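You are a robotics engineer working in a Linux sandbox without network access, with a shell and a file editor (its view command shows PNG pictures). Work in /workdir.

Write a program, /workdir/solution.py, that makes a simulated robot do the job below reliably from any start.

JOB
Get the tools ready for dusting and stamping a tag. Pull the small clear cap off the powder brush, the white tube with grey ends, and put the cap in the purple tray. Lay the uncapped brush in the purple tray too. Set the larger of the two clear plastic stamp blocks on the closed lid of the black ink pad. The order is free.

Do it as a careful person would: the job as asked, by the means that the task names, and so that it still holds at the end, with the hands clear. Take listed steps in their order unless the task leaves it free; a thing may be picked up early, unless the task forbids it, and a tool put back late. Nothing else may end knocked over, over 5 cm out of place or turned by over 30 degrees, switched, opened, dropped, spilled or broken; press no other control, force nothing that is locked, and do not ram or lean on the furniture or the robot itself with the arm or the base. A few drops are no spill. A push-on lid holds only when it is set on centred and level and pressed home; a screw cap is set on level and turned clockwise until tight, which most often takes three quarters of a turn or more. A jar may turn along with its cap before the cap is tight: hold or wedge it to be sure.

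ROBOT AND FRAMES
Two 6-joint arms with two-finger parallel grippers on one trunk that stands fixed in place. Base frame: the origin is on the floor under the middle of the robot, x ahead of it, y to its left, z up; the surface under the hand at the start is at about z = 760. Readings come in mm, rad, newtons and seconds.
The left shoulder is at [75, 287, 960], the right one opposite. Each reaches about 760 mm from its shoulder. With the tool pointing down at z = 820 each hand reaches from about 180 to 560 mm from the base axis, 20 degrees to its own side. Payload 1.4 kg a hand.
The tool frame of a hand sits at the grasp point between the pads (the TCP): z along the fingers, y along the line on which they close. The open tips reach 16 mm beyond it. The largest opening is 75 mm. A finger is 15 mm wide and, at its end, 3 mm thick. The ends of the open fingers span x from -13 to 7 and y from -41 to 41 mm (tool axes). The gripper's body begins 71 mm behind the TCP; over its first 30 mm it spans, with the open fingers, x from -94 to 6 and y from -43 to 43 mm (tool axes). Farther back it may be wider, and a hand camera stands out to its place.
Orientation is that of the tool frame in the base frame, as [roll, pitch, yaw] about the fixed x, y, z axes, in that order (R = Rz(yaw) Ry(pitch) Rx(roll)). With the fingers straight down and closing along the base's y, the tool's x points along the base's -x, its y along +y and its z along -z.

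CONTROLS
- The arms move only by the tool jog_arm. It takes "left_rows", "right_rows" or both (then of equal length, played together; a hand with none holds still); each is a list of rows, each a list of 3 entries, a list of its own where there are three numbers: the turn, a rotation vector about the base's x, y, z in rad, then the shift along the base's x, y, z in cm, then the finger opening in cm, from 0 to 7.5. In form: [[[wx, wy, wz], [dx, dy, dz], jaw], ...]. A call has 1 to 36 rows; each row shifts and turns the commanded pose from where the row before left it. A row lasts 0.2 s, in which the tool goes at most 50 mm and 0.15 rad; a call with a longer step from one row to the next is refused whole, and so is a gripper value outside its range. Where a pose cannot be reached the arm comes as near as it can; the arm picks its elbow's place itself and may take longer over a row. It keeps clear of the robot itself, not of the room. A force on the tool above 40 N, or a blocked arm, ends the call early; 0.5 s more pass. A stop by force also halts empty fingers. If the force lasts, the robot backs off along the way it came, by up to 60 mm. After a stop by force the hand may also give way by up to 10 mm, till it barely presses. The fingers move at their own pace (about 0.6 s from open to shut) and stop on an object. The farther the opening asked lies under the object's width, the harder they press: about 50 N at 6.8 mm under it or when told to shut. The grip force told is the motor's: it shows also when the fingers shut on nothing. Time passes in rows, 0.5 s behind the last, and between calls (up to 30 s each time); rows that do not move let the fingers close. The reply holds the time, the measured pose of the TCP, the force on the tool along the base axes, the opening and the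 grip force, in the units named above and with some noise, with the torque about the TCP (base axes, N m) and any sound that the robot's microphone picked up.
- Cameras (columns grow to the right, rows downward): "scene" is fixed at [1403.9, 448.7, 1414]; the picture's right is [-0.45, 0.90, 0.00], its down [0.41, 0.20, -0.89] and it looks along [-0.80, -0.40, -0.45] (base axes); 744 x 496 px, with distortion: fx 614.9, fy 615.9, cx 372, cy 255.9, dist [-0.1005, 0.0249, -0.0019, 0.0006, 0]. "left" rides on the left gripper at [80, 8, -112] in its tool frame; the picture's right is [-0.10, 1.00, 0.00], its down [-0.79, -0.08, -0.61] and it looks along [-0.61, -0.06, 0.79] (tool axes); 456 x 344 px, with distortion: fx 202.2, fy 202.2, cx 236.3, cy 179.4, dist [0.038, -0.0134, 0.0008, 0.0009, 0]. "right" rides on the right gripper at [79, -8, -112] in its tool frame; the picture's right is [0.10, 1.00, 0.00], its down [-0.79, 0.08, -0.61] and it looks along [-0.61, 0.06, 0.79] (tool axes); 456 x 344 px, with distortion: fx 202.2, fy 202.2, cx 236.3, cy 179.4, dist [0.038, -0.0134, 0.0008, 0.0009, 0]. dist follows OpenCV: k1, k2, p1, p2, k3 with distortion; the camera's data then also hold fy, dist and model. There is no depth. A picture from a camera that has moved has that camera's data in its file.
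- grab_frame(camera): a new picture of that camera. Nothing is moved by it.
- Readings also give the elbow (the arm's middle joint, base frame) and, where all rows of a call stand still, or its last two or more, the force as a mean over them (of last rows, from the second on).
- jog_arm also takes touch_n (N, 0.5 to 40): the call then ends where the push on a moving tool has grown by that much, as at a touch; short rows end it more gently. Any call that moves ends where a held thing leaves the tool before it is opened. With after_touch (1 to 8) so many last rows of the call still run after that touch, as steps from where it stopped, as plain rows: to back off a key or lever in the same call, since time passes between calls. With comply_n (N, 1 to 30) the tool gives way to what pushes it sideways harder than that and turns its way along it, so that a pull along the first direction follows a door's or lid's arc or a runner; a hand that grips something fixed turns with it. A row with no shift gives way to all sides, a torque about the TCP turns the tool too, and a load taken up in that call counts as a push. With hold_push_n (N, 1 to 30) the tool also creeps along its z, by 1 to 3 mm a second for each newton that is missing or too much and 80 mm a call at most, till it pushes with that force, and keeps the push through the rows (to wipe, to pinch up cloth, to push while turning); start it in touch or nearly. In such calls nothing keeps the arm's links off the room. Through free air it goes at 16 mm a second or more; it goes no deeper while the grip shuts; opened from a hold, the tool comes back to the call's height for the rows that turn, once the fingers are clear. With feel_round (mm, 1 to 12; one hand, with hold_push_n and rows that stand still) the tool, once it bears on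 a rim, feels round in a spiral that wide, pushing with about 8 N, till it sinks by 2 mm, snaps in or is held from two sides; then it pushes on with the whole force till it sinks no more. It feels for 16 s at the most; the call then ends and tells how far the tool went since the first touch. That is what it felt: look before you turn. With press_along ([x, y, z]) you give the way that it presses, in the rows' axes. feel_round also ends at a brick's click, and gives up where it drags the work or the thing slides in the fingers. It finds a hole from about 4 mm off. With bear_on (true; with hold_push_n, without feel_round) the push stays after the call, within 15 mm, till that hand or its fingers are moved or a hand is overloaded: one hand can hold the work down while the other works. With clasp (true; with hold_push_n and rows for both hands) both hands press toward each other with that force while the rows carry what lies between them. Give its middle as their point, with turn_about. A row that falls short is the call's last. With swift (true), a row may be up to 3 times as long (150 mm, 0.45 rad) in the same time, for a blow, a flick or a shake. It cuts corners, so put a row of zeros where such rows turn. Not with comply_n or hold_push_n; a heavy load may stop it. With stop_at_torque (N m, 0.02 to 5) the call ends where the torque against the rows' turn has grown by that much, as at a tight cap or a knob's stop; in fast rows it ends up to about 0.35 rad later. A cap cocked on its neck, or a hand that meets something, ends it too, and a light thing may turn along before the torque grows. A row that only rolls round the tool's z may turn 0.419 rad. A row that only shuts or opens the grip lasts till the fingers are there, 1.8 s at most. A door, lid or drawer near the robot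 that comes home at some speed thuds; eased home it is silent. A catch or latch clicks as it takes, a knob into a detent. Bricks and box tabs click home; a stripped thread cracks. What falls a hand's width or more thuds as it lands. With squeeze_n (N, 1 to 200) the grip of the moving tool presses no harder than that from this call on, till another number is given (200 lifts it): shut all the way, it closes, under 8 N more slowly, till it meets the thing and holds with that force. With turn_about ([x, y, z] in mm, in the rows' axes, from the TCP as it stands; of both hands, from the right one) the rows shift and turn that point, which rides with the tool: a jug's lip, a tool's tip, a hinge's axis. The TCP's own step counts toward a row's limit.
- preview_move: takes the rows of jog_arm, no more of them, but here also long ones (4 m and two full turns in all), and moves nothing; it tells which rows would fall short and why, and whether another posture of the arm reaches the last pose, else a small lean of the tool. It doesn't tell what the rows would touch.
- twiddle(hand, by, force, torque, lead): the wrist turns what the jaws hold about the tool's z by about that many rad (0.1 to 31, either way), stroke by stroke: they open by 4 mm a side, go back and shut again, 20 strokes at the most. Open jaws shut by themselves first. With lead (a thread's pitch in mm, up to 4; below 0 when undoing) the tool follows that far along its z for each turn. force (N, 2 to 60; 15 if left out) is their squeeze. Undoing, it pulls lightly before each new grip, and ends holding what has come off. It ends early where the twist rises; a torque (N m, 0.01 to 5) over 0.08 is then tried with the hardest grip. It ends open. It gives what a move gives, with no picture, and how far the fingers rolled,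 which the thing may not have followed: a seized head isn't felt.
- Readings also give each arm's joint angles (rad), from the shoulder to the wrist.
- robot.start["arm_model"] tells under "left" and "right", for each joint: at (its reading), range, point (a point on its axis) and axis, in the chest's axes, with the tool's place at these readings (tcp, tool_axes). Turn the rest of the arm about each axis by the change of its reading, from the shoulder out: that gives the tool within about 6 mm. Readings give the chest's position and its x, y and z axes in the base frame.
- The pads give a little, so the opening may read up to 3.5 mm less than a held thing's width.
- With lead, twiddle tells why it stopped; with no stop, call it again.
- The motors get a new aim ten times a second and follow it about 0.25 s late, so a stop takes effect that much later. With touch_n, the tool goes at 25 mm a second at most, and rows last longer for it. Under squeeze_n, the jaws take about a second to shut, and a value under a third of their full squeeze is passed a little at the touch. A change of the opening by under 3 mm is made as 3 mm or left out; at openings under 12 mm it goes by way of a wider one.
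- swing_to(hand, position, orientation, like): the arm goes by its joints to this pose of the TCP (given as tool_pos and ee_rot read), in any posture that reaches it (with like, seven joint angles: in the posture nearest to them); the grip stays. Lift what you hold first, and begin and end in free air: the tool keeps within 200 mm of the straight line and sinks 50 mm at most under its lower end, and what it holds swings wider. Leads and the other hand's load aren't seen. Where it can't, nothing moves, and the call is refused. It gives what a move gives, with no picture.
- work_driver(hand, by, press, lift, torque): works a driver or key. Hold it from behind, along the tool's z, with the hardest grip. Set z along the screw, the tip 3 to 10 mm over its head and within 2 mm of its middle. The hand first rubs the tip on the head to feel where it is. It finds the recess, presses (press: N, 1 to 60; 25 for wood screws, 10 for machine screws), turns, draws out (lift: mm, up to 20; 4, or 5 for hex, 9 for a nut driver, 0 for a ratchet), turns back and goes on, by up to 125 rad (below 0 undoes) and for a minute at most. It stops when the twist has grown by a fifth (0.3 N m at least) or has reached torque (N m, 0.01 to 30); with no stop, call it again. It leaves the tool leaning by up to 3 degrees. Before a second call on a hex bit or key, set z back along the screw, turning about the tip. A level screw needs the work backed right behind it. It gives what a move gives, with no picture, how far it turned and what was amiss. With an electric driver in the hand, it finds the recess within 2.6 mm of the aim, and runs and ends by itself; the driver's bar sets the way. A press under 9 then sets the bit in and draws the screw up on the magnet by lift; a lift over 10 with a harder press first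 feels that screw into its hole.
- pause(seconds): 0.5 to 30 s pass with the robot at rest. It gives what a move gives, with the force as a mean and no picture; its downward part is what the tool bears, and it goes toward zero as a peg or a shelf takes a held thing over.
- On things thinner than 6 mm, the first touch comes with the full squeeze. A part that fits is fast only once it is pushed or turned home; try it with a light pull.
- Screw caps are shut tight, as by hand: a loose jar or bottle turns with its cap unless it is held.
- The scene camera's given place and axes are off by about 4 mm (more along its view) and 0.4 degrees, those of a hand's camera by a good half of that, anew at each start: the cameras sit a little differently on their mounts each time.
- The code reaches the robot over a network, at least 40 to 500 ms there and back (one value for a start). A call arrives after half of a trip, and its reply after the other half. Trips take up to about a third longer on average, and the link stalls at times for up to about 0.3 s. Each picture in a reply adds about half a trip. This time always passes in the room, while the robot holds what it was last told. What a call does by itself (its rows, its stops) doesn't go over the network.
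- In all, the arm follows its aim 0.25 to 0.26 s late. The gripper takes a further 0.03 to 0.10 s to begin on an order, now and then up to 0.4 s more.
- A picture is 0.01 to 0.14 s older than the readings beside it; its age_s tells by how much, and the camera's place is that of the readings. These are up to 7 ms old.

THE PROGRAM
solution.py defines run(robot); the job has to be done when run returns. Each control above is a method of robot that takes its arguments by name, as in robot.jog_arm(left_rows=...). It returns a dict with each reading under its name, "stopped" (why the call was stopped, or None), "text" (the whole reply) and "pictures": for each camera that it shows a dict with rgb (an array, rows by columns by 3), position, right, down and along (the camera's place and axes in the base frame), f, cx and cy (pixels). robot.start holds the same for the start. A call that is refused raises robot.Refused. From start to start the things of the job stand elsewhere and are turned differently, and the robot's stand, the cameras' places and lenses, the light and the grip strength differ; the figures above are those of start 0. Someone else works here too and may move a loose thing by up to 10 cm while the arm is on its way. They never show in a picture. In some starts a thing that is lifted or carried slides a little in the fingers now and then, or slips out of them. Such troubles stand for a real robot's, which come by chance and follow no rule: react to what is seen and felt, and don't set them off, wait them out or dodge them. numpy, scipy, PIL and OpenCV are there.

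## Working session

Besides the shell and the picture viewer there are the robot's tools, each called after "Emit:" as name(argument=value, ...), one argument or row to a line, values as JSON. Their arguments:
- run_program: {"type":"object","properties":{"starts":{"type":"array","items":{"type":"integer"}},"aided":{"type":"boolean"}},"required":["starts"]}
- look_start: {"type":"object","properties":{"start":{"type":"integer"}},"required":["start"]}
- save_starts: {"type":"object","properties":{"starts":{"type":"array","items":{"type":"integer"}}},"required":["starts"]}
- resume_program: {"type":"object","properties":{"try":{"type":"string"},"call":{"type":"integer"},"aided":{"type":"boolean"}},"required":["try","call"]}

Start 0 reads:
clock: 0.0
left_tool_pos: [256.4, 96.1, 1003.0]
left_ee_rot: [3.142, 0.005, 3.14]
left_contact_force: [0.3, 0.5, 1.2]
left_torque: [-0.05, -0.04, 0.01]
left_width: 75.1
left_grasp_force: 0.0
left_joint angles: [0.705, 0.164, 0.0, 1.555, 1.419, 1.574, 0.703]
left_elbow: [107.8, 258.9, 1220.0]
right_tool_pos: [252.1, -470.9, 967.7]
right_ee_rot: [-3.136, -0.012, -3.14]
right_contact_force: [0.0, -0.3, -1.0]
right_torque: [-0.03, 0.03, -0.02]
right_width: 75.1
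right_grasp_force: 0.1
right_joint angles: [-0.62, 0.082, 0.0, 1.792, 1.276, 1.583, -0.621]
right_elbow: [93.9, -324.0, 1223.1]
chest position: [0.2, 0.0, 960.0]
chest axes: [[1.0, 0.0002, 0.0], [-0.0002, 1.0, 0.0], [0.0, 0.0, 1.0]]
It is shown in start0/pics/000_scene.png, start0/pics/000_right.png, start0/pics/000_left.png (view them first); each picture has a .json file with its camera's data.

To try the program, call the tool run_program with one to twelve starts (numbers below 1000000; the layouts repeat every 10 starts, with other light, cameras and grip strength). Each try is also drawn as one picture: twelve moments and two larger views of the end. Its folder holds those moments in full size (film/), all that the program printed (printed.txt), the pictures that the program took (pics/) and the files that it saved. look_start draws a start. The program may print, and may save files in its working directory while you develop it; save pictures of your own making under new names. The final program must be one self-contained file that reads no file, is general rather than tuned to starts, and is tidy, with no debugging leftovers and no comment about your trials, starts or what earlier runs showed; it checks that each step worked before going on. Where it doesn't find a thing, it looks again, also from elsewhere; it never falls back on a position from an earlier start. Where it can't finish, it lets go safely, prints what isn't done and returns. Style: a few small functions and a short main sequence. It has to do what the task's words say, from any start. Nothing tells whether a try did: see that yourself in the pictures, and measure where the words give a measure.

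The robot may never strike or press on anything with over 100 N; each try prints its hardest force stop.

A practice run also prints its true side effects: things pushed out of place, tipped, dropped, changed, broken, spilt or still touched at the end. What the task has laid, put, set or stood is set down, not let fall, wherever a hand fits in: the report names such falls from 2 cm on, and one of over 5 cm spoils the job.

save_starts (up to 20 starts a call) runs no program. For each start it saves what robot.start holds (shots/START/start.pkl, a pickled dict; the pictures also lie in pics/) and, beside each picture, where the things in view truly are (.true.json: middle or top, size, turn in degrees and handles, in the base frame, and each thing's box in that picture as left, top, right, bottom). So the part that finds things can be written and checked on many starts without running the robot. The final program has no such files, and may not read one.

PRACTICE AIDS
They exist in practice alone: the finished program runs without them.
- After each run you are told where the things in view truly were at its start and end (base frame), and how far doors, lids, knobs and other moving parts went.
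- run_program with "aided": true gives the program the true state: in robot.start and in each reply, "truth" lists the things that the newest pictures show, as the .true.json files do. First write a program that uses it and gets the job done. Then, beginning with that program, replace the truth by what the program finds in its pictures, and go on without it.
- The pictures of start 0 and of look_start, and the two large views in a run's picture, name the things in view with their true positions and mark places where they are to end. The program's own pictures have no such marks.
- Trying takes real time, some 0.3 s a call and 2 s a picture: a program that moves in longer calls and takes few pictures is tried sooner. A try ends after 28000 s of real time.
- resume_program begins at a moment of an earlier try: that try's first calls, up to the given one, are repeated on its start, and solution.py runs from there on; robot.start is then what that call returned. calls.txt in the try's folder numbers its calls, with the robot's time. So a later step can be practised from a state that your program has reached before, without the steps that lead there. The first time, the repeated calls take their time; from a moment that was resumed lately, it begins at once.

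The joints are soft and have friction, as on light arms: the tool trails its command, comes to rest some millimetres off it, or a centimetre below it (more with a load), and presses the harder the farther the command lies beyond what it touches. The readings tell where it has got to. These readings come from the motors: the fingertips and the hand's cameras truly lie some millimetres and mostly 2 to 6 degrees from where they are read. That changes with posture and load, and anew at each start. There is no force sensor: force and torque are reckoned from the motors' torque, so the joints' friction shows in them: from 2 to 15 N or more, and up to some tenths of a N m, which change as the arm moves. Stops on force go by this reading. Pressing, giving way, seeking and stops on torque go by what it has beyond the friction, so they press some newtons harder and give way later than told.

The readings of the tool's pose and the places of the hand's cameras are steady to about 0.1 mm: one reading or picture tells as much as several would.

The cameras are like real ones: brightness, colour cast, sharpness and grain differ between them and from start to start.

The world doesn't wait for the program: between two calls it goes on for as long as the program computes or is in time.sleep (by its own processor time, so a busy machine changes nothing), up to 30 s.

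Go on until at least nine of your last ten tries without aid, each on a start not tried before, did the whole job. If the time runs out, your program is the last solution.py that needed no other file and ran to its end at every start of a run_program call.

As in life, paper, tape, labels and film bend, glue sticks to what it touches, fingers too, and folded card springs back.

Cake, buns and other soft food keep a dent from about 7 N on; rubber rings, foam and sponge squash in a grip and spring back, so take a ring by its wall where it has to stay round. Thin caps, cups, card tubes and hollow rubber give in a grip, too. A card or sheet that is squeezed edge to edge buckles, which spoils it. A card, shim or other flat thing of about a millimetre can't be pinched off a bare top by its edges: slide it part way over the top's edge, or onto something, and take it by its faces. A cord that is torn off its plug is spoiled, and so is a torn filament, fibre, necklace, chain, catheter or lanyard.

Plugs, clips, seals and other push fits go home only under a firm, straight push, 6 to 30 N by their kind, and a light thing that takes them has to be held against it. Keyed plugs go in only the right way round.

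```bash
cd /workdir; ls -laR . | head -50; cat start0/pics/*.json; nproc; free -g; python -c "import cv2, scipy, numpy; print(cv2.__version__, scipy.__version__, numpy.__version__)"; pip list 2>/dev/null
```

```text
.:
total 16
drwxr-xr-x  4 agent agent 4096 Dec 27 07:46 .
drwxr-xr-x 22 root  root  4096 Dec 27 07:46 ..
drwxr-xr-x  2 agent agent 4096 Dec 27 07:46 pics
drwxr-xr-x  3 agent agent 4096 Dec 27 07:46 start0

./pics:
total 8
drwxr-xr-x 2 agent agent 4096 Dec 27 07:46 .
drwxr-xr-x 4 agent agent 4096 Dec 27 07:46 ..

./start0:
total 12
drwxr-xr-x 3 agent agent 4096 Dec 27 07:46 .
drwxr-xr-x 4 agent agent 4096 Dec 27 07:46 ..
drwxr-xr-x 2 agent agent 4096 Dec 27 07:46 pics

./start0/pics:
total 976
drwxr-xr-x 2 agent agent   4096 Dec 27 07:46 .
drwxr-xr-x 3 agent agent   4096 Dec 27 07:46 ..
-rw-r--r-- 1 agent agent    274 Jan  1  1970 000_left.json
-rw-r--r-- 1 agent agent 220861 Jan  1  1970 000_left.png
-rw-r--r-- 1 agent agent    274 Jan  1  1970 000_right.json
-rw-r--r-- 1 agent agent 195989 Jan  1  1970 000_right.png
-rw-r--r-- 1 agent agent    276 Jan  1  1970 000_scene.json
-rw-r--r-- 1 agent agent 559926 Jan  1  1970 000_scene.png
{"position": [176.1, 103.9, 1114.2], "right": [0.0988, 0.9951, -0.0002], "down": [0.7835, -0.0776, 0.6165], "along": [0.6135, -0.0611, -0.7873], "f": 202.2, "cx": 236.3, "cy": 179.4, "fy": 202.2, "dist": [0.038, -0.0134, 0.0008, 0.0009, 0], "model": "radial", "age_s": 0.12}{"position": [174.1, -477.8, 1081.4], "right": [-0.0985, 0.9951, -0.0046], "down": [0.7949, 0.0814, 0.6013], "along": [0.5988, 0.0555, -0.799], "f": 202.2, "cx": 236.3, "cy": 179.4, "fy": 202.2, "dist": [0.038, -0.0134, 0.0008, 0.0009, 0], "model": "radial", "age_s": 0.117}{"position": [1403.9, 448.7, 1414.0], "right": [-0.4458, 0.8951, 0.0], "down": [0.4069,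 0.2027, -0.8907], "along": [-0.7973, -0.3971, -0.4546], "f": 614.9, "cx": 372.0, "cy": 255.9, "fy": 615.9, "dist": [-0.1005, 0.0249, -0.0019, 0.0006, 0], "model": "radial", "age_s": 0.114}2
               total        used        free      shared  buff/cache   available
Mem:               3           0           3           0           0           3
Swap:              0           0           0
4.12.0 1.16.1 2.3.5
```

View /workdir/start0/pics/000_scene.png

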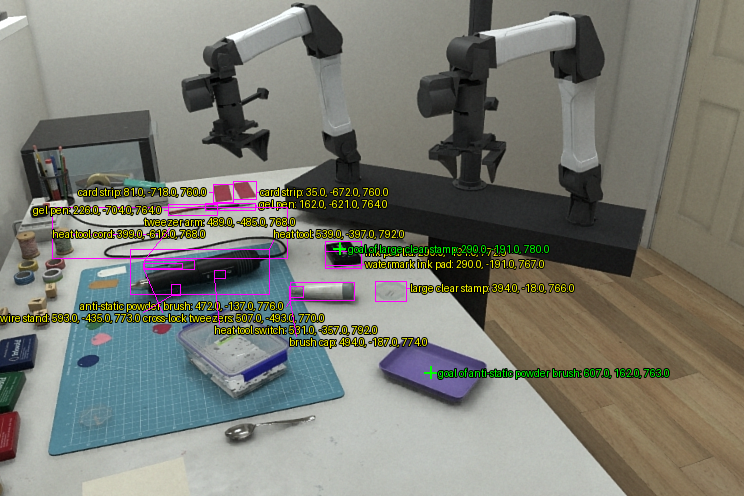

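View /workdir/start0/pics/000_right.png

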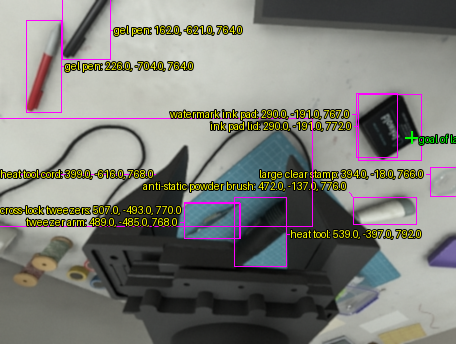

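View /workdir/start0/pics/000_left.png

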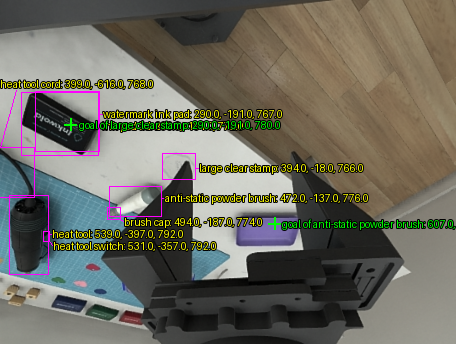

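Emit:
save_starts(
  starts=[0,1,2,3,4,5,6,7,8,9,10,11,12,13,14,15,16,17,18,19],
)

```text
shots/0: start.pkl, pics/000_scene.true.json, pics/000_right.true.json, pics/000_left.true.json
shots/1: start.pkl, pics/000_scene.true.json, pics/000_right.true.json, pics/000_left.true.json
shots/2: start.pkl, pics/000_scene.true.json, pics/000_right.true.json, pics/000_left.true.json
shots/3: start.pkl, pics/000_scene.true.json, pics/000_right.true.json, pics/000_left.true.json
shots/4: start.pkl, pics/000_scene.true.json, pics/000_right.true.json, pics/000_left.true.json
shots/5: start.pkl, pics/000_scene.true.json, pics/000_right.true.json, pics/000_left.true.json
shots/6: start.pkl, pics/000_scene.true.json, pics/000_right.true.json, pics/000_left.true.json
shots/7: start.pkl, pics/000_scene.true.json, pics/000_right.true.json, pics/000_left.true.json
shots/8: start.pkl, pics/000_scene.true.json, pics/000_right.true.json, pics/000_left.true.json
shots/9: start.pkl, pics/000_scene.true.json, pics/000_right.true.json, pics/000_left.true.json
shots/10: start.pkl, pics/000_scene.true.json, pics/000_right.true.json, pics/000_left.true.json
shots/11: start.pkl, pics/000_scene.true.json, pics/000_right.true.json, pics/000_left.true.json
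shots/12: start.pkl, pics/000_scene.true.json, pics/000_right.true.json, pics/000_left.true.json
shots/13: start.pkl, pics/000_scene.true.json, pics/000_right.true.json, pics/000_left.true.json
shots/14: start.pkl, pics/000_scene.true.json, pics/000_right.true.json, pics/000_left.true.json
shots/15: start.pkl, pics/000_scene.true.json, pics/000_right.true.json, pics/000_left.true.json
shots/16: start.pkl, pics/000_scene.true.json, pics/000_right.true.json, pics/000_left.true.json
shots/17: start.pkl, pics/000_scene.true.json, pics/000_right.true.json, pics/000_left.true.json
shots/18: start.pkl, pics/000_scene.true.json, pics/000_right.true.json, pics/000_left.true.json
shots/19: start.pkl, pics/000_scene.true.json, pics/000_right.true.json, pics/000_left.true.json
```

```bash
cd /workdir; ls shots/0 shots/0/pics; cat shots/0/pics/000_scene.true.json; echo; python -c "
import pickle
d=pickle.load(open('shots/0/start.pkl','rb'))
for k,v in d.items():
    if k=='pictures':
        for c,p in v.items(): print(c,{a:(b.shape if hasattr(b,'shape') else b) for a,b in p.items()})
    else: print(k,':',v)
"
```

```text
shots/0:
pics
start.pkl

shots/0/pics:
000_left.json
000_left.png
000_left.true.json
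000_right.json
000_right.png
000_right.true.json
000_scene.json
000_scene.png
000_scene.true.json
{"time_s": 0.0, "things": [{"name": "anti-static powder brush", "centre": [472.0, -137.0, 776.0], "size": [37.0, 37.0, 131.0], "yaw": -143.0, "tilt": 93, "foot_top_z": [751.0, 801.0], "box": [290, 282, 354, 300]}, {"name": "powder tray", "top": [607.0, 162.0, 763.0], "size": [130.0, 84.0], "yaw": 84.0}, {"name": "large clear stamp", "centre": [394.0, -18.0, 766.0], "size": [65.0, 65.0, 13.0], "yaw": 178.0, "tilt": 0, "foot_top_z": [760.0, 773.0], "box": [375, 281, 406, 301]}, {"name": "ink pad lid", "centre": [290.0, -191.0, 772.0], "size": [94.0, 65.0, 11.0], "yaw": -135.0, "tilt": 0, "foot_top_z": [766.0, 777.0], "box": [325, 241, 361, 265]}, {"name": "gel pen", "centre": [162.0, -621.0, 764.0], "size": [9.0, 12.0, 137.0], "yaw": -137.0, "tilt": 90, "foot_top_z": [757.0, 770.0], "box": [205, 203, 255, 210]}, {"name": "heat tool cord", "centre": [399.0, -616.0, 768.0], "corners": [[497.0, -935.0, 824.0], [404.0, -304.0, 788.0], [292.0, -363.0, 763.0], [497.0, -935.0, 824.0]], "top_z": 824.0, "box": [52, 207, 287, 258]}, {"name": "tweezer arm", "centre": [489.0, -485.0, 768.0], "moves": "turns", "axis": [0.0, 0.0, 1.0], "pivot": [460.0, -441.0, 768.0], "now": -0.0, "shut_open": [0.0, 4.0], "box": [144, 260, 194, 269]}, {"name": "cross-lock tweezers", "centre": [507.0, -493.0, 770.0], "size": [164.0, 14.0, 14.0], "yaw": -51.0, "tilt": 0, "foot_top_z": [763.0, 776.0], "box": [143, 263, 182, 268]}, {"name": "gel pen", "centre": [226.0, -704.0, 764.0], "size": [9.0, 12.0, 137.0], "yaw": -128.0, "tilt": 90, "foot_top_z": [757.0, 770.0], "box": [168, 204, 217, 215]}, {"name": "heat tool", "centre": [539.0, -397.0, 792.0], "size": [300.0, 56.0, 56.0], "yaw": -35.0, "tilt": 0, "foot_top_z":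 [763.0, 821.0], "box": [130, 249, 269, 294]}, {"name": "watermark ink pad", "centre": [290.0, -191.0, 767.0], "size": [94.0, 65.0, 14.0], "yaw": -135.0, "tilt": 0, "foot_top_z": [760.0, 774.0], "box": [325, 251, 361, 268]}, {"name": "heat tool switch", "centre": [531.0, -357.0, 792.0], "moves": "turns", "axis": [0.01, 0.0, -1.0], "pivot": [531.0, -357.0, 792.0], "now": -0.0, "shut_open": [0.0, -22.0], "box": [214, 270, 225, 278]}, {"name": "card strip", "centre": [35.0, -672.0, 760.0], "size": [140.0, 48.0, 0.0], "yaw": -132.0, "tilt": 0, "foot_top_z": [760.0, 760.0], "box": [233, 181, 256, 199]}, {"name": "card strip", "centre": [81.0, -718.0, 760.0], "size": [140.0, 48.0, 0.0], "yaw": -137.0, "tilt": 0, "foot_top_z": [760.0, 760.0], "box": [213, 184, 233, 202]}, {"name": "wire stand", "centre": [593.0, -435.0, 773.0], "moves": "turns", "axis": [-0.57, -0.82, 0.0], "pivot": [597.0, -438.0, 792.0], "now": -0.0, "shut_open": [0.0, 62.0], "box": [171, 284, 180, 295]}, {"name": "brush cap", "centre": [494.0, -187.0, 774.0], "size": [22.0, 22.0, 28.0], "yaw": -143.0, "tilt": 93, "foot_top_z": [760.0, 787.0], "box": [289, 286, 303, 297]}]}
stopped : None
text : clock: 0.0
left_tool_pos: [256.4, 96.1, 1003.0]
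left_ee_rot: [3.142, 0.005, 3.14]
left_contact_force: [0.3, 0.5, 1.2]
left_torque: [-0.05, -0.04, 0.01]
left_width: 75.1
left_grasp_force: 0.0
left_joint angles: [0.705, 0.164, 0.0, 1.555, 1.419, 1.574, 0.703]
left_elbow: [107.8, 258.9, 1220.0]
right_tool_pos: [252.1, -470.9, 967.7]
right_ee_rot: [-3.136, -0.012, -3.14]
right_contact_force: [0.0, -0.3, -1.0]
right_torque: [-0.03, 0.03, -0.02]
right_width: 75.1
right_grasp_force: 0.1
right_joint angles: [-0.62, 0.082, 0.0, 1.792, 1.276, 1.583, -0.621]
right_elbow: [93.9, -324.0, 1223.1]
chest position: [0.2, 0.0, 960.0]
chest axes: [[1.0, 0.0002, 0.0], [-0.0002, 1.0, 0.0], [0.0, 0.0, 1.0]]
clock : 0.0
left_tool_pos : [256.4, 96.1, 1003.0]
left_ee_rot : [3.142, 0.005, 3.14]
left_contact_force : [0.3, 0.5, 1.2]
left_torque : [-0.05, -0.04, 0.01]
left_width : 75.1
left_grasp_force : 0.0
left_joint angles : [0.705, 0.164, 0.0, 1.555, 1.419, 1.574, 0.703]
left_elbow : [107.8, 258.9, 1220.0]
right_tool_pos : [252.1, -470.9, 967.7]
right_ee_rot : [-3.136, -0.012, -3.14]
right_contact_force : [0.0, -0.3, -1.0]
right_torque : [-0.03, 0.03, -0.02]
right_width : 75.1
right_grasp_force : 0.1
right_joint angles : [-0.62, 0.082, 0.0, 1.792, 1.276, 1.583, -0.621]
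right_elbow : [93.9, -324.0, 1223.1]
chest position : [0.2, 0.0, 960.0]
chest axes : [[1.0, 0.0002, 0.0], [-0.0002, 1.0, 0.0], [0.0, 0.0, 1.0]]
scene {'position': (3,), 'right': (3,), 'down': (3,), 'along': (3,), 'f': 614.9, 'cx': 372.0, 'cy': 255.9, 'fy': 615.9, 'dist': (5,), 'model': 'radial', 'age_s': 0.114, 'rgb': (496, 744, 3)}
right {'position': (3,), 'right': (3,), 'down': (3,), 'along': (3,), 'f': 202.2, 'cx': 236.3, 'cy': 179.4, 'fy': 202.2, 'dist': (5,), 'model': 'radial', 'age_s': 0.117, 'rgb': (344, 456, 3)}
left {'position': (3,), 'right': (3,), 'down': (3,), 'along': (3,), 'f': 202.2, 'cx': 236.3, 'cy': 179.4, 'fy': 202.2, 'dist': (5,), 'model': 'radial', 'age_s': 0.12, 'rgb': (344, 456, 3)}
arm_model : {'left': {'at': [0.70546, 0.16389, 0.0, 1.55491, 1.4186, 1.57481, 0.70389], 'range': [[-2.58309, 3.01942], [-1.53589, 2.05949], [0.0, 0.0], [0.03491, 3.05433], [-1.53589, 1.53589], [0.03491, 3.10669], [-2.05949, 2.05949]], 'point': [[60.0, 300.0, -40.9], [75.2, 287.0, 0.0], [75.2, 287.0, 0.0], [108.0, 259.1, 260.5], [299.2, 96.2, 283.7], [329.6, 70.5, 209.8], [299.7, 96.1, 174.4]], 'axis': [[0.0, 0.0, -1.0], [0.6483, 0.7613, 0.0], [0.0, 0.0, 0.0], [0.6483, 0.7613, 0.0], [0.6483, 0.7613, 0.0], [0.7613, -0.6483, 0.0041], [-0.0057, -0.0003, 1.0]], 'slides': [False, False, False, False, False, False, False], 'tcp': [256.4, 96.2, 43.1], 'tool_axes': [[-1.0, 0.0015, -0.0057], [0.0015, 1.0, 0.0003], [0.0057, 0.0003, -1.0]]}, 'right': {'at': [-0.62029, 0.08151, 0.0, 1.79176, 1.27584, 1.58266, -0.62099], 'range': [[-2.58309, 3.01942], [-1.53589, 2.05949], [0.0, 0.0], [0.03491, 3.05433], [-1.53589, 1.53589], [0.03491, 3.10669], [-2.05949, 2.05949]], 'point': [[60.0, -300.0, -40.9], [76.3, -311.6, 0.0], [76.3, -311.6, 0.0], [93.8, -324.1, 263.1], [298.6, -470.4, 247.4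], [330.3, -493.1, 173.2], [297.7, -470.3, 138.2]], 'axis': [[0.0, 0.0, 1.0], [0.5812, 0.8137, 0.0], [0.0, 0.0, 0.0], [0.5812, 0.8137, 0.0], [0.5812, 0.8137, 0.0], [-0.8137, 0.5812, 0.0074], [-0.0129, -0.0053, -0.9999]], 'slides': [False, False, False, False, False, False, False], 'tcp': [252.0, -471.0, 7.7], 'tool_axes': [[-0.9999, -0.0008, 0.0129], [-0.0008, 1.0, -0.0053], [-0.0129, -0.0053, -0.9999]]}}
```

View /workdir/shots/0/pics/000_scene.png

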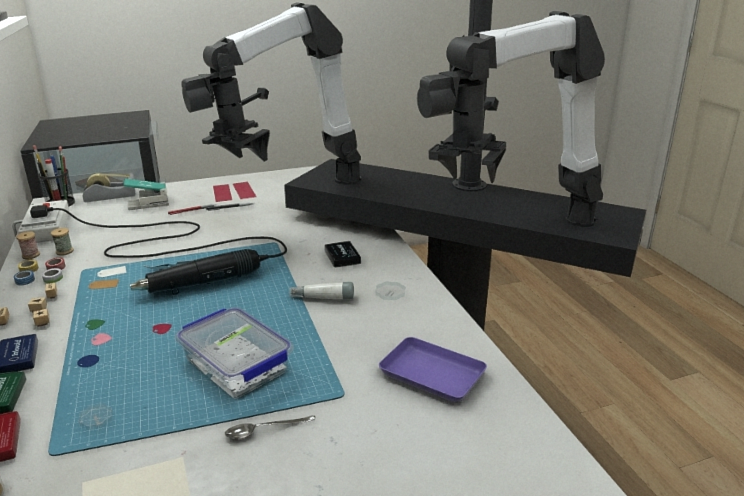

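```bash
cd /workdir; mkdir -p tmp; cat > tmp/mont.py <<'E'
import cv2, numpy as np, sys
def mont(ims, cols):
    h=max(i.shape[0] for i in ims); w=max(i.shape[1] for i in ims)
    rows=(len(ims)+cols-1)//cols
    o=np.zeros((rows*h,cols*w,3),np.uint8)
    for k,i in enumerate(ims):
        o[(k//cols)*h:(k//cols)*h+i.shape[0],(k%cols)*w:(k%cols)*w+i.shape[1]]=i
    return o
E
python - <<'E'
import sys; sys.path.insert(0,'tmp')
from mont import *
import json
for n,r in enumerate([range(1,5),range(5,9),[9,10,11,12]]):
    cv2.imwrite(f'tmp/m{n}.png',mont([cv2.imread(f'shots/{s}/pics/000_scene.png') for s in r],2))
for s in range(20):
    t=json.load(open(f'shots/{s}/pics/000_scene.true.json'))['things']
    print('---',s, json.load(open(f'shots/{s}/pics/000_scene.json'))['position'])
    for x in t:
        if any(k in x['name'] for k in ['brush','tray','stamp','ink pad lid']):
            print('  ',x['name'],x.get('centre',x.get('top')),x['size'],x['yaw'],x.get('tilt'),x.get('foot_top_z'))
E
```

```text
--- 0 [1403.9, 448.7, 1414.0]
   anti-static powder brush [472.0, -137.0, 776.0] [37.0, 37.0, 131.0] -143.0 93 [751.0, 801.0]
   powder tray [607.0, 162.0, 763.0] [130.0, 84.0] 84.0 None None
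   large clear stamp [394.0, -18.0, 766.0] [65.0, 65.0, 13.0] 178.0 0 [760.0, 773.0]
   ink pad lid [290.0, -191.0, 772.0] [94.0, 65.0, 11.0] -135.0 0 [766.0, 777.0]
   brush cap [494.0, -187.0, 774.0] [22.0, 22.0, 28.0] -143.0 93 [760.0, 787.0]
--- 1 [833.5, 663.5, 1165.9]
   anti-static powder brush [542.0, -137.0, 776.0] [37.0, 37.0, 131.0] -143.0 93 [751.0, 801.0]
   powder tray [682.0, 103.0, 763.0] [130.0, 84.0] 21.0 None None
   large clear stamp [257.0, -128.0, 766.0] [65.0, 65.0, 13.0] -96.0 0 [760.0, 773.0]
   ink pad lid [361.0, -191.0, 772.0] [94.0, 65.0, 11.0] -135.0 0 [766.0, 777.0]
--- 2 [1162.9, 436.8, 1155.1]
   anti-static powder brush [542.0, -137.0, 776.0] [37.0, 37.0, 131.0] -143.0 93 [751.0, 801.0]
   powder tray [636.0, 232.0, 763.0] [130.0, 84.0] 42.0 None None
   large clear stamp [397.0, -76.0, 766.0] [65.0, 65.0, 13.0] 100.0 0 [760.0, 773.0]
   ink pad lid [361.0, -191.0, 772.0] [94.0, 65.0, 11.0] -135.0 0 [766.0, 777.0]
--- 3 [1195.0, 43.2, 1109.2]
   anti-static powder brush [472.0, -137.0, 776.0] [37.0, 37.0, 131.0] -143.0 93 [751.0, 801.0]
   powder tray [532.0, 168.0, 763.0] [130.0, 84.0] -21.0 None None
   large clear stamp [369.0, 47.0, 766.0] [65.0, 65.0, 13.0] -142.0 0 [760.0, 773.0]
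   ink pad lid [290.0, -191.0, 772.0] [94.0, 65.0, 11.0] -135.0 0 [766.0, 777.0]
   powder tray [532.0, 168.0, 770.0] [160.0, 110.0, 20.0] -21.0 0 [760.0, 780.0]
--- 4 [1269.9, -65.8, 1250.6]
   anti-static powder brush [542.0, -66.0, 776.0] [37.0, 37.0, 131.0] -143.0 93 [751.0, 801.0]
   powder tray [662.0, 228.0, 763.0] [130.0, 84.0] 59.0 None None
   large clear stamp [392.0, 82.0, 766.0] [65.0, 65.0, 13.0] 131.0 0 [760.0, 773.0]
   ink pad lid [361.0, -120.0, 772.0] [94.0, 65.0, 11.0] -135.0 0 [766.0, 777.0]
--- 5 [1015.6, 429.0, 1049.0]
   anti-static powder brush [472.0, -66.0, 776.0] [37.0, 37.0, 131.0] -143.0 93 [751.0, 801.0]
   powder tray [540.0, 130.0, 763.0] [130.0, 84.0] 162.0 None None
   large clear stamp [267.0, 26.0, 766.0] [65.0, 65.0, 13.0] -31.0 0 [760.0, 773.0]
   ink pad lid [290.0, -120.0, 772.0] [94.0, 65.0, 11.0] -135.0 0 [766.0, 777.0]
   brush cap [494.0, -116.0, 774.0] [22.0, 22.0, 28.0] -143.0 93 [760.0, 787.0]
   powder tray [540.0, 130.0, 770.0] [160.0, 110.0, 20.0] 162.0 0 [760.0, 780.0]
--- 6 [1189.5, 254.3, 1278.2]
   anti-static powder brush [507.0, -102.0, 776.0] [37.0, 37.0, 131.0] -143.0 93 [751.0, 801.0]
   powder tray [589.0, 244.0, 763.0] [130.0, 84.0] -159.0 None None
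   large clear stamp [366.0, 47.0, 766.0] [65.0, 65.0, 13.0] 91.0 0 [760.0, 773.0]
   ink pad lid [325.0, -155.0, 772.0] [94.0, 65.0, 11.0] -135.0 0 [766.0, 777.0]
   powder tray [589.0, 244.0, 770.0] [160.0, 110.0, 20.0] -159.0 0 [760.0, 780.0]
--- 7 [969.3, 539.0, 1171.1]
   anti-static powder brush [507.0, -173.0, 776.0] [37.0, 37.0, 131.0] -143.0 93 [751.0, 801.0]
   powder tray [655.0, 92.0, 763.0] [130.0, 84.0] -116.0 None None
   large clear stamp [237.0, -139.0, 766.0] [65.0, 65.0, 13.0] 121.0 0 [760.0, 773.0]
   ink pad lid [325.0, -226.0, 772.0] [94.0, 65.0, 11.0] -135.0 0 [766.0, 777.0]
   brush cap [529.0, -222.0, 774.0] [22.0, 22.0, 28.0] -143.0 93 [760.0, 787.0]
   powder tray [655.0, 92.0, 770.0] [160.0, 110.0, 20.0] -116.0 0 [760.0, 780.0]
--- 8 [86.1, 700.3, 1151.5]
   anti-static powder brush [507.0, -102.0, 776.0] [37.0, 37.0, 131.0] -143.0 93 [751.0, 801.0]
   powder tray [517.0, 173.0, 763.0] [130.0, 84.0] 125.0 None None
   large clear stamp [254.0, -90.0, 766.0] [65.0, 65.0, 13.0] -107.0 0 [760.0, 773.0]
   ink pad lid [325.0, -156.0, 772.0] [94.0, 65.0, 11.0] -135.0 0 [766.0, 777.0]
   powder tray [517.0, 173.0, 770.0] [160.0, 110.0, 20.0] 125.0 0 [760.0, 780.0]
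   brush cap [529.0, -152.0, 774.0] [22.0, 22.0, 28.0] -143.0 93 [760.0, 787.0]
--- 9 [1311.9, 615.9, 1367.5]
   anti-static powder brush [472.0, -137.0, 776.0] [37.0, 37.0, 131.0] -143.0 93 [751.0, 801.0]
   powder tray [626.0, 128.0, 763.0] [130.0, 84.0] -145.0 None None
   large clear stamp [386.0, 28.0, 766.0] [65.0, 65.0, 13.0] 72.0 0 [760.0, 773.0]
   ink pad lid [290.0, -191.0, 772.0] [94.0, 65.0, 11.0] -135.0 0 [766.0, 777.0]
   powder tray [626.0, 128.0, 770.0] [160.0, 110.0, 20.0] -145.0 0 [760.0, 780.0]
--- 10 [1247.1, -94.3, 1058.9]
   anti-static powder brush [472.0, -137.0, 776.0] [37.0, 37.0, 131.0] -143.0 93 [751.0, 801.0]
   powder tray [607.0, 162.0, 763.0] [130.0, 84.0] 84.0 None None
   large clear stamp [394.0, -18.0, 766.0] [65.0, 65.0, 13.0] 178.0 0 [760.0, 773.0]
   ink pad lid [290.0, -191.0, 772.0] [94.0, 65.0, 11.0] -135.0 0 [766.0, 777.0]
   brush cap [494.0, -187.0, 774.0] [22.0, 22.0, 28.0] -143.0 93 [760.0, 787.0]
   powder tray [607.0, 162.0, 770.0] [160.0, 110.0, 20.0] 84.0 0 [760.0, 780.0]
--- 11 [1239.7, 138.0, 1116.2]
   anti-static powder brush [542.0, -137.0, 776.0] [37.0, 37.0, 131.0] -143.0 93 [751.0, 801.0]
   powder tray [682.0, 103.0, 763.0] [130.0, 84.0] 21.0 None None
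   large clear stamp [257.0, -128.0, 766.0] [65.0, 65.0, 13.0] -96.0 0 [760.0, 773.0]
   ink pad lid [361.0, -191.0, 772.0] [94.0, 65.0, 11.0] -135.0 0 [766.0, 777.0]
   brush cap [565.0, -187.0, 774.0] [22.0, 22.0, 28.0] -143.0 93 [760.0, 787.0]
--- 12 [1070.7, 531.8, 1196.0]
   anti-static powder brush [542.0, -137.0, 776.0] [37.0, 37.0, 131.0] -143.0 93 [751.0, 801.0]
   powder tray [636.0, 232.0, 763.0] [130.0, 84.0] 42.0 None None
   large clear stamp [397.0, -76.0, 766.0] [65.0, 65.0, 13.0] 100.0 0 [760.0, 773.0]
   ink pad lid [361.0, -191.0, 772.0] [94.0, 65.0, 11.0] -135.0 0 [766.0, 777.0]
--- 13 [1204.0, -171.1, 1057.2]
   anti-static powder brush [472.0, -137.0, 776.0] [37.0, 37.0, 131.0] -143.0 93 [751.0, 801.0]
   powder tray [532.0, 168.0, 763.0] [130.0, 84.0] -21.0 None None
   large clear stamp [369.0, 47.0, 766.0] [65.0, 65.0, 13.0] -142.0 0 [760.0, 773.0]
   ink pad lid [290.0, -191.0, 772.0] [94.0, 65.0, 11.0] -135.0 0 [766.0, 777.0]
   powder tray [532.0, 168.0, 770.0] [160.0, 110.0, 20.0] -21.0 0 [760.0, 780.0]
--- 14 [1326.4, 776.7, 1292.2]
   anti-static powder brush [542.0, -66.0, 776.0] [37.0, 37.0, 131.0] -143.0 93 [751.0, 801.0]
   powder tray [662.0, 228.0, 763.0] [130.0, 84.0] 59.0 None None
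   large clear stamp [392.0, 82.0, 766.0] [65.0, 65.0, 13.0] 131.0 0 [760.0, 773.0]
   ink pad lid [361.0, -120.0, 772.0] [94.0, 65.0, 11.0] -135.0 0 [766.0, 777.0]
   powder tray [662.0, 228.0, 770.0] [160.0, 110.0, 20.0] 59.0 0 [760.0, 780.0]
   brush cap [565.0, -116.0, 774.0] [22.0, 22.0, 28.0] -143.0 93 [760.0, 787.0]
--- 15 [1134.6, 133.7, 1091.8]
   anti-static powder brush [472.0, -66.0, 776.0] [37.0, 37.0, 131.0] -143.0 93 [751.0, 801.0]
   powder tray [540.0, 130.0, 763.0] [130.0, 84.0] 162.0 None None
   large clear stamp [267.0, 26.0, 766.0] [65.0, 65.0, 13.0] -31.0 0 [760.0, 773.0]
   ink pad lid [290.0, -120.0, 772.0] [94.0, 65.0, 11.0] -135.0 0 [766.0, 777.0]
   powder tray [540.0, 130.0, 770.0] [160.0, 110.0, 20.0] 162.0 0 [760.0, 780.0]
   brush cap [494.0, -116.0, 774.0] [22.0, 22.0, 28.0] -143.0 93 [760.0, 787.0]
--- 16 [1336.0, 783.0, 1152.3]
   anti-static powder brush [507.0, -102.0, 776.0] [37.0, 37.0, 131.0] -143.0 93 [751.0, 801.0]
   powder tray [589.0, 244.0, 763.0] [130.0, 84.0] -159.0 None None
   large clear stamp [366.0, 47.0, 766.0] [65.0, 65.0, 13.0] 91.0 0 [760.0, 773.0]
   ink pad lid [325.0, -155.0, 772.0] [94.0, 65.0, 11.0] -135.0 0 [766.0, 777.0]
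   powder tray [589.0, 244.0, 770.0] [160.0, 110.0, 20.0] -159.0 0 [760.0, 780.0]
--- 17 [861.6, 646.0, 1077.0]
   anti-static powder brush [507.0, -172.0, 776.0] [37.0, 37.0, 131.0] -143.0 93 [751.0, 801.0]
   powder tray [655.0, 92.0, 763.0] [130.0, 84.0] -116.0 None None
   large clear stamp [237.0, -139.0, 766.0] [65.0, 65.0, 13.0] 121.0 0 [760.0, 773.0]
   ink pad lid [325.0, -226.0, 772.0] [94.0, 65.0, 11.0] -135.0 0 [766.0, 777.0]
   brush cap [529.0, -222.0, 774.0] [22.0, 22.0, 28.0] -143.0 93 [760.0, 787.0]
   powder tray [655.0, 92.0, 770.0] [160.0, 110.0, 20.0] -116.0 0 [760.0, 780.0]
--- 18 [494.8, -789.0, 1145.8]
   anti-static powder brush [507.0, -102.0, 776.0] [37.0, 37.0, 131.0] -143.0 93 [751.0, 801.0]
   powder tray [517.0, 173.0, 763.0] [130.0, 84.0] 125.0 None None
   large clear stamp [254.0, -90.0, 766.0] [65.0, 65.0, 13.0] -107.0 0 [760.0, 773.0]
   ink pad lid [325.0, -156.0, 772.0] [94.0, 65.0, 11.0] -135.0 0 [766.0, 777.0]
   powder tray [517.0, 173.0, 770.0] [160.0, 110.0, 20.0] 125.0 0 [760.0, 780.0]
   brush cap [529.0, -152.0, 774.0] [22.0, 22.0, 28.0] -143.0 93 [760.0, 787.0]
--- 19 [1193.6, -71.7, 1291.7]
   anti-static powder brush [472.0, -137.0, 776.0] [37.0, 37.0, 131.0] -143.0 93 [751.0, 801.0]
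   powder tray [626.0, 128.0, 763.0] [130.0, 84.0] -145.0 None None
   large clear stamp [386.0, 28.0, 766.0] [65.0, 65.0, 13.0] 72.0 0 [760.0, 773.0]
   ink pad lid [290.0, -191.0, 772.0] [94.0, 65.0, 11.0] -135.0 0 [766.0, 777.0]
   powder tray [626.0, 128.0, 770.0] [160.0, 110.0, 20.0] -145.0 0 [760.0, 780.0]
   brush cap [494.0, -187.0, 774.0] [22.0, 22.0, 28.0] -143.0 93 [760.0, 787.0]
```

View /workdir/tmp/m0.png

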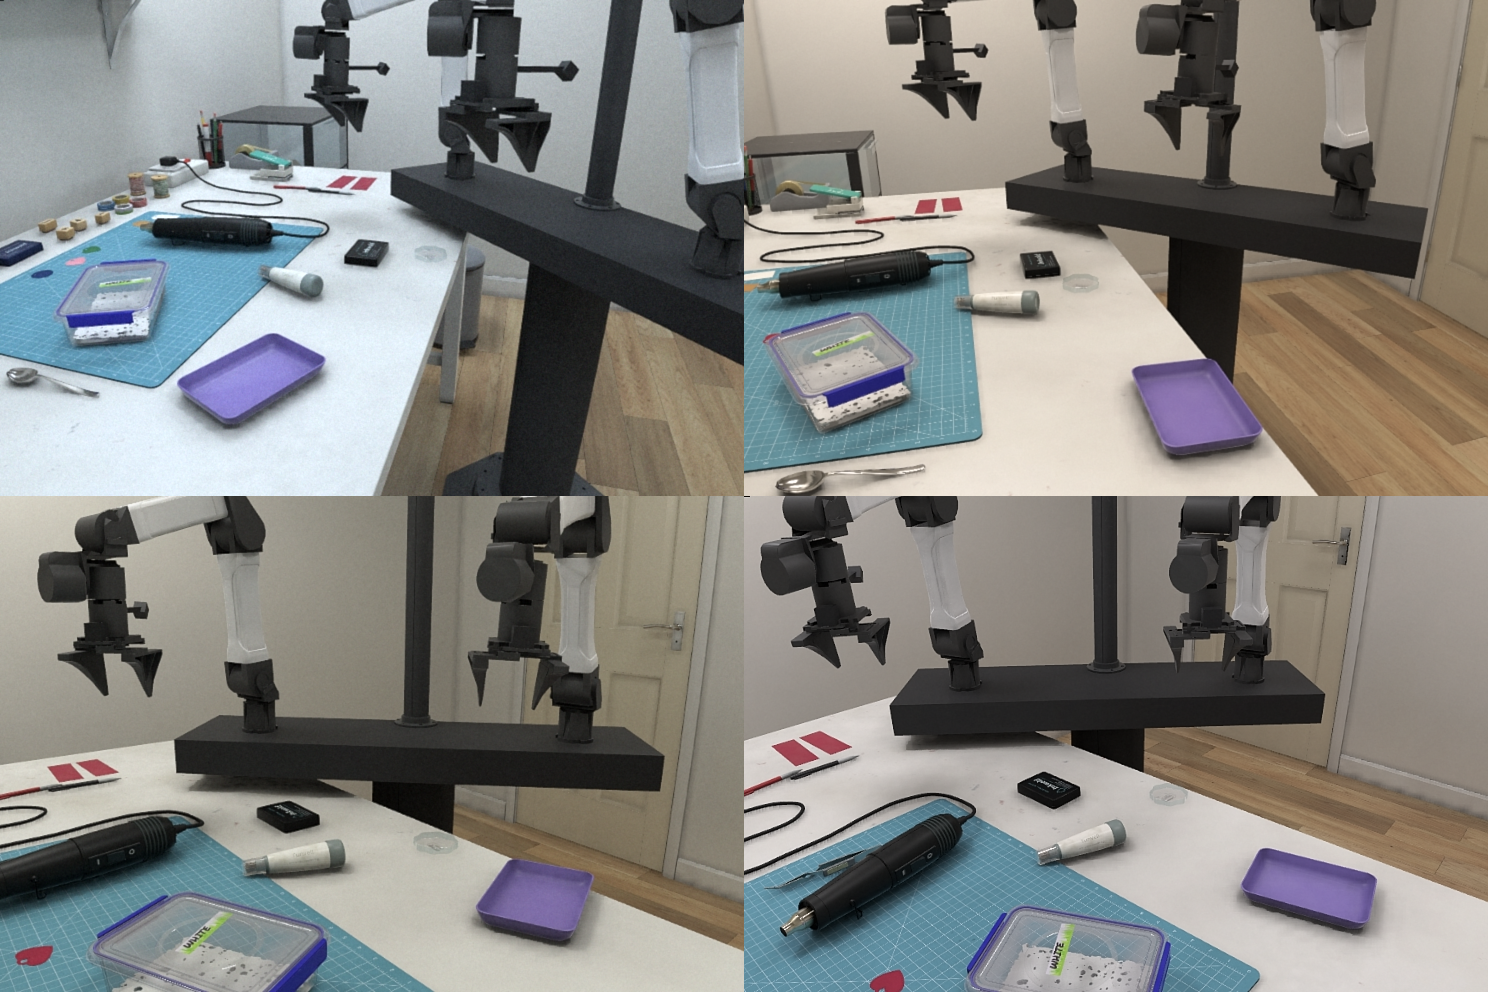

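View /workdir/tmp/m1.png

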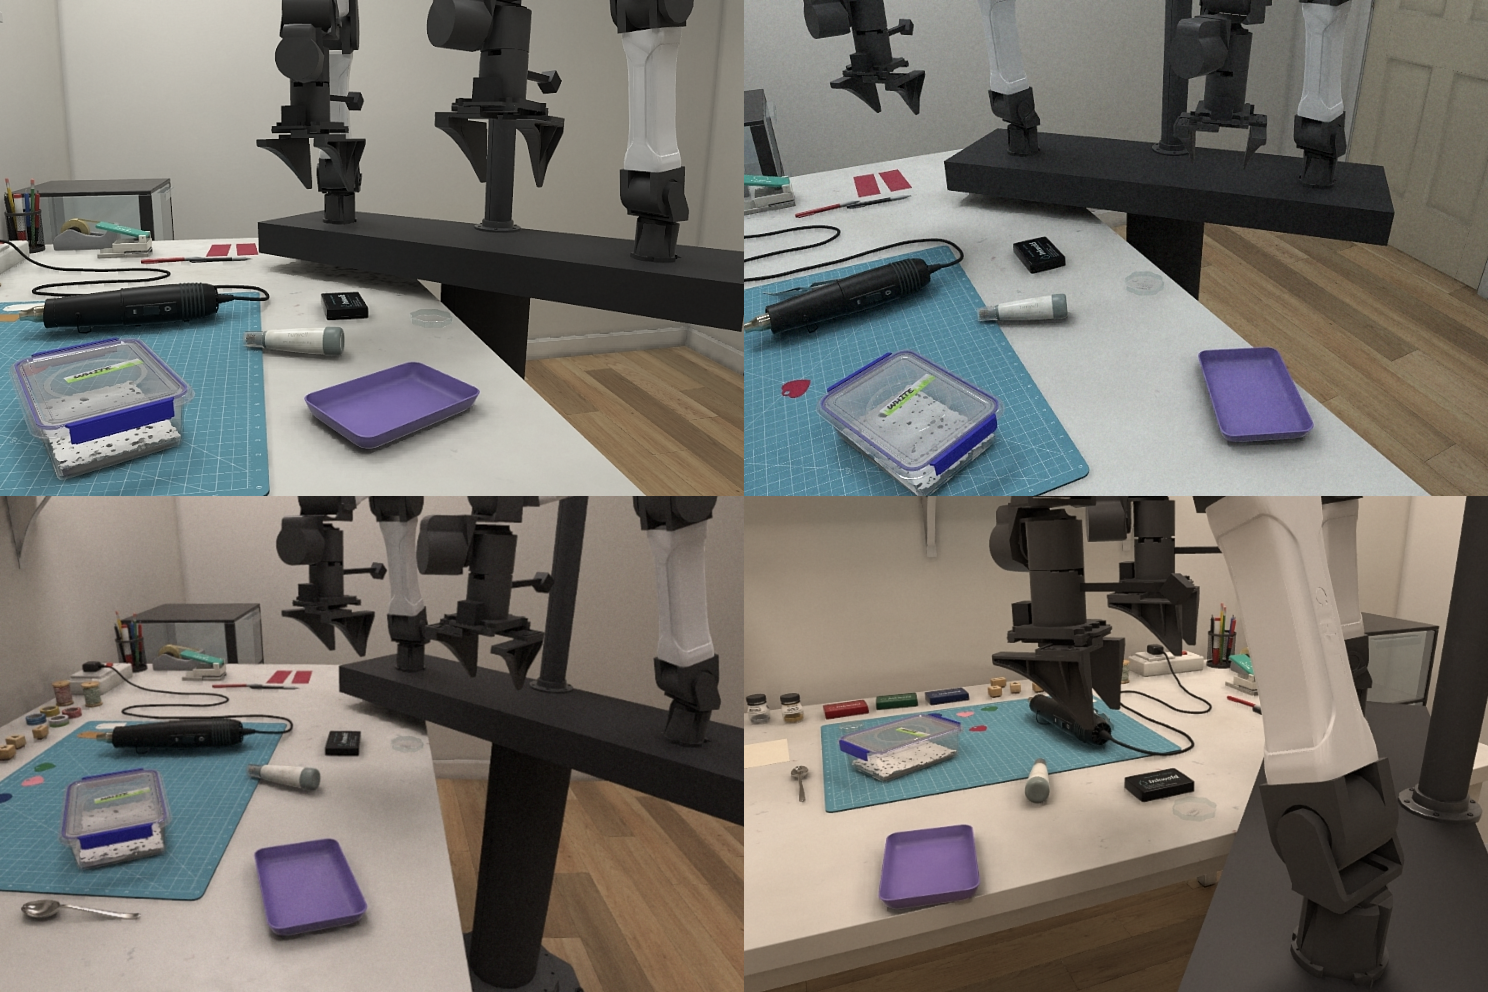

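View /workdir/tmp/m2.png

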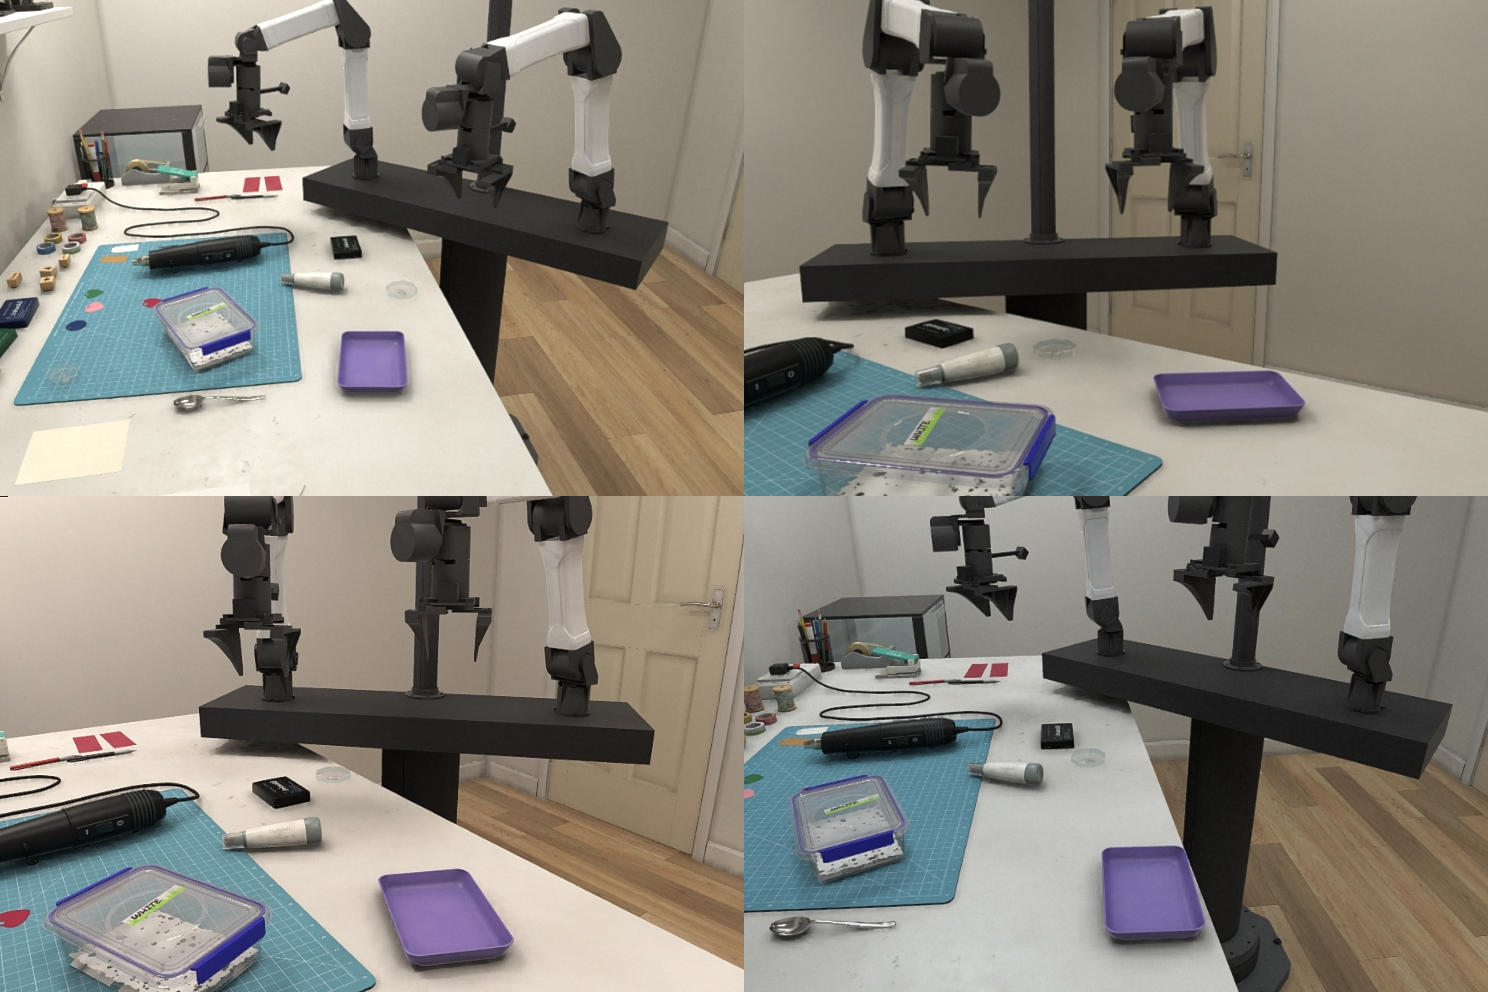

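```bash
cd /workdir; python - <<'E'
import sys; sys.path.insert(0,'tmp')
from mont import *
import json
for name,out in [('anti-static powder brush','b'),('large clear stamp','s')]:
    ims=[]
    for s in range(20):
        t=json.load(open(f'shots/{s}/pics/000_scene.true.json'))['things']
        im=cv2.imread(f'shots/{s}/pics/000_scene.png')
        for x in t:
            if x['name']==name:
                l,tp,r,b=x['box']; cx,cy=(l+r)//2,(tp+b)//2
                w=65 if out=='b' else 40
                c=cv2.getRectSubPix(im,(2*w,int(1.3*w)),(cx,cy))
                ims.append(cv2.resize(c,(390,254),interpolation=cv2.INTER_CUBIC))
    cv2.imwrite(f'tmp/{out}.png',mont(ims,4))
ims=[]
for s in range(8):
    for c in ['left','right']:
        ims.append(cv2.imread(f'shots/{s}/pics/000_{c}.png'))
cv2.imwrite('tmp/h.png',mont(ims,4))
E
```

```text
(no output)
```

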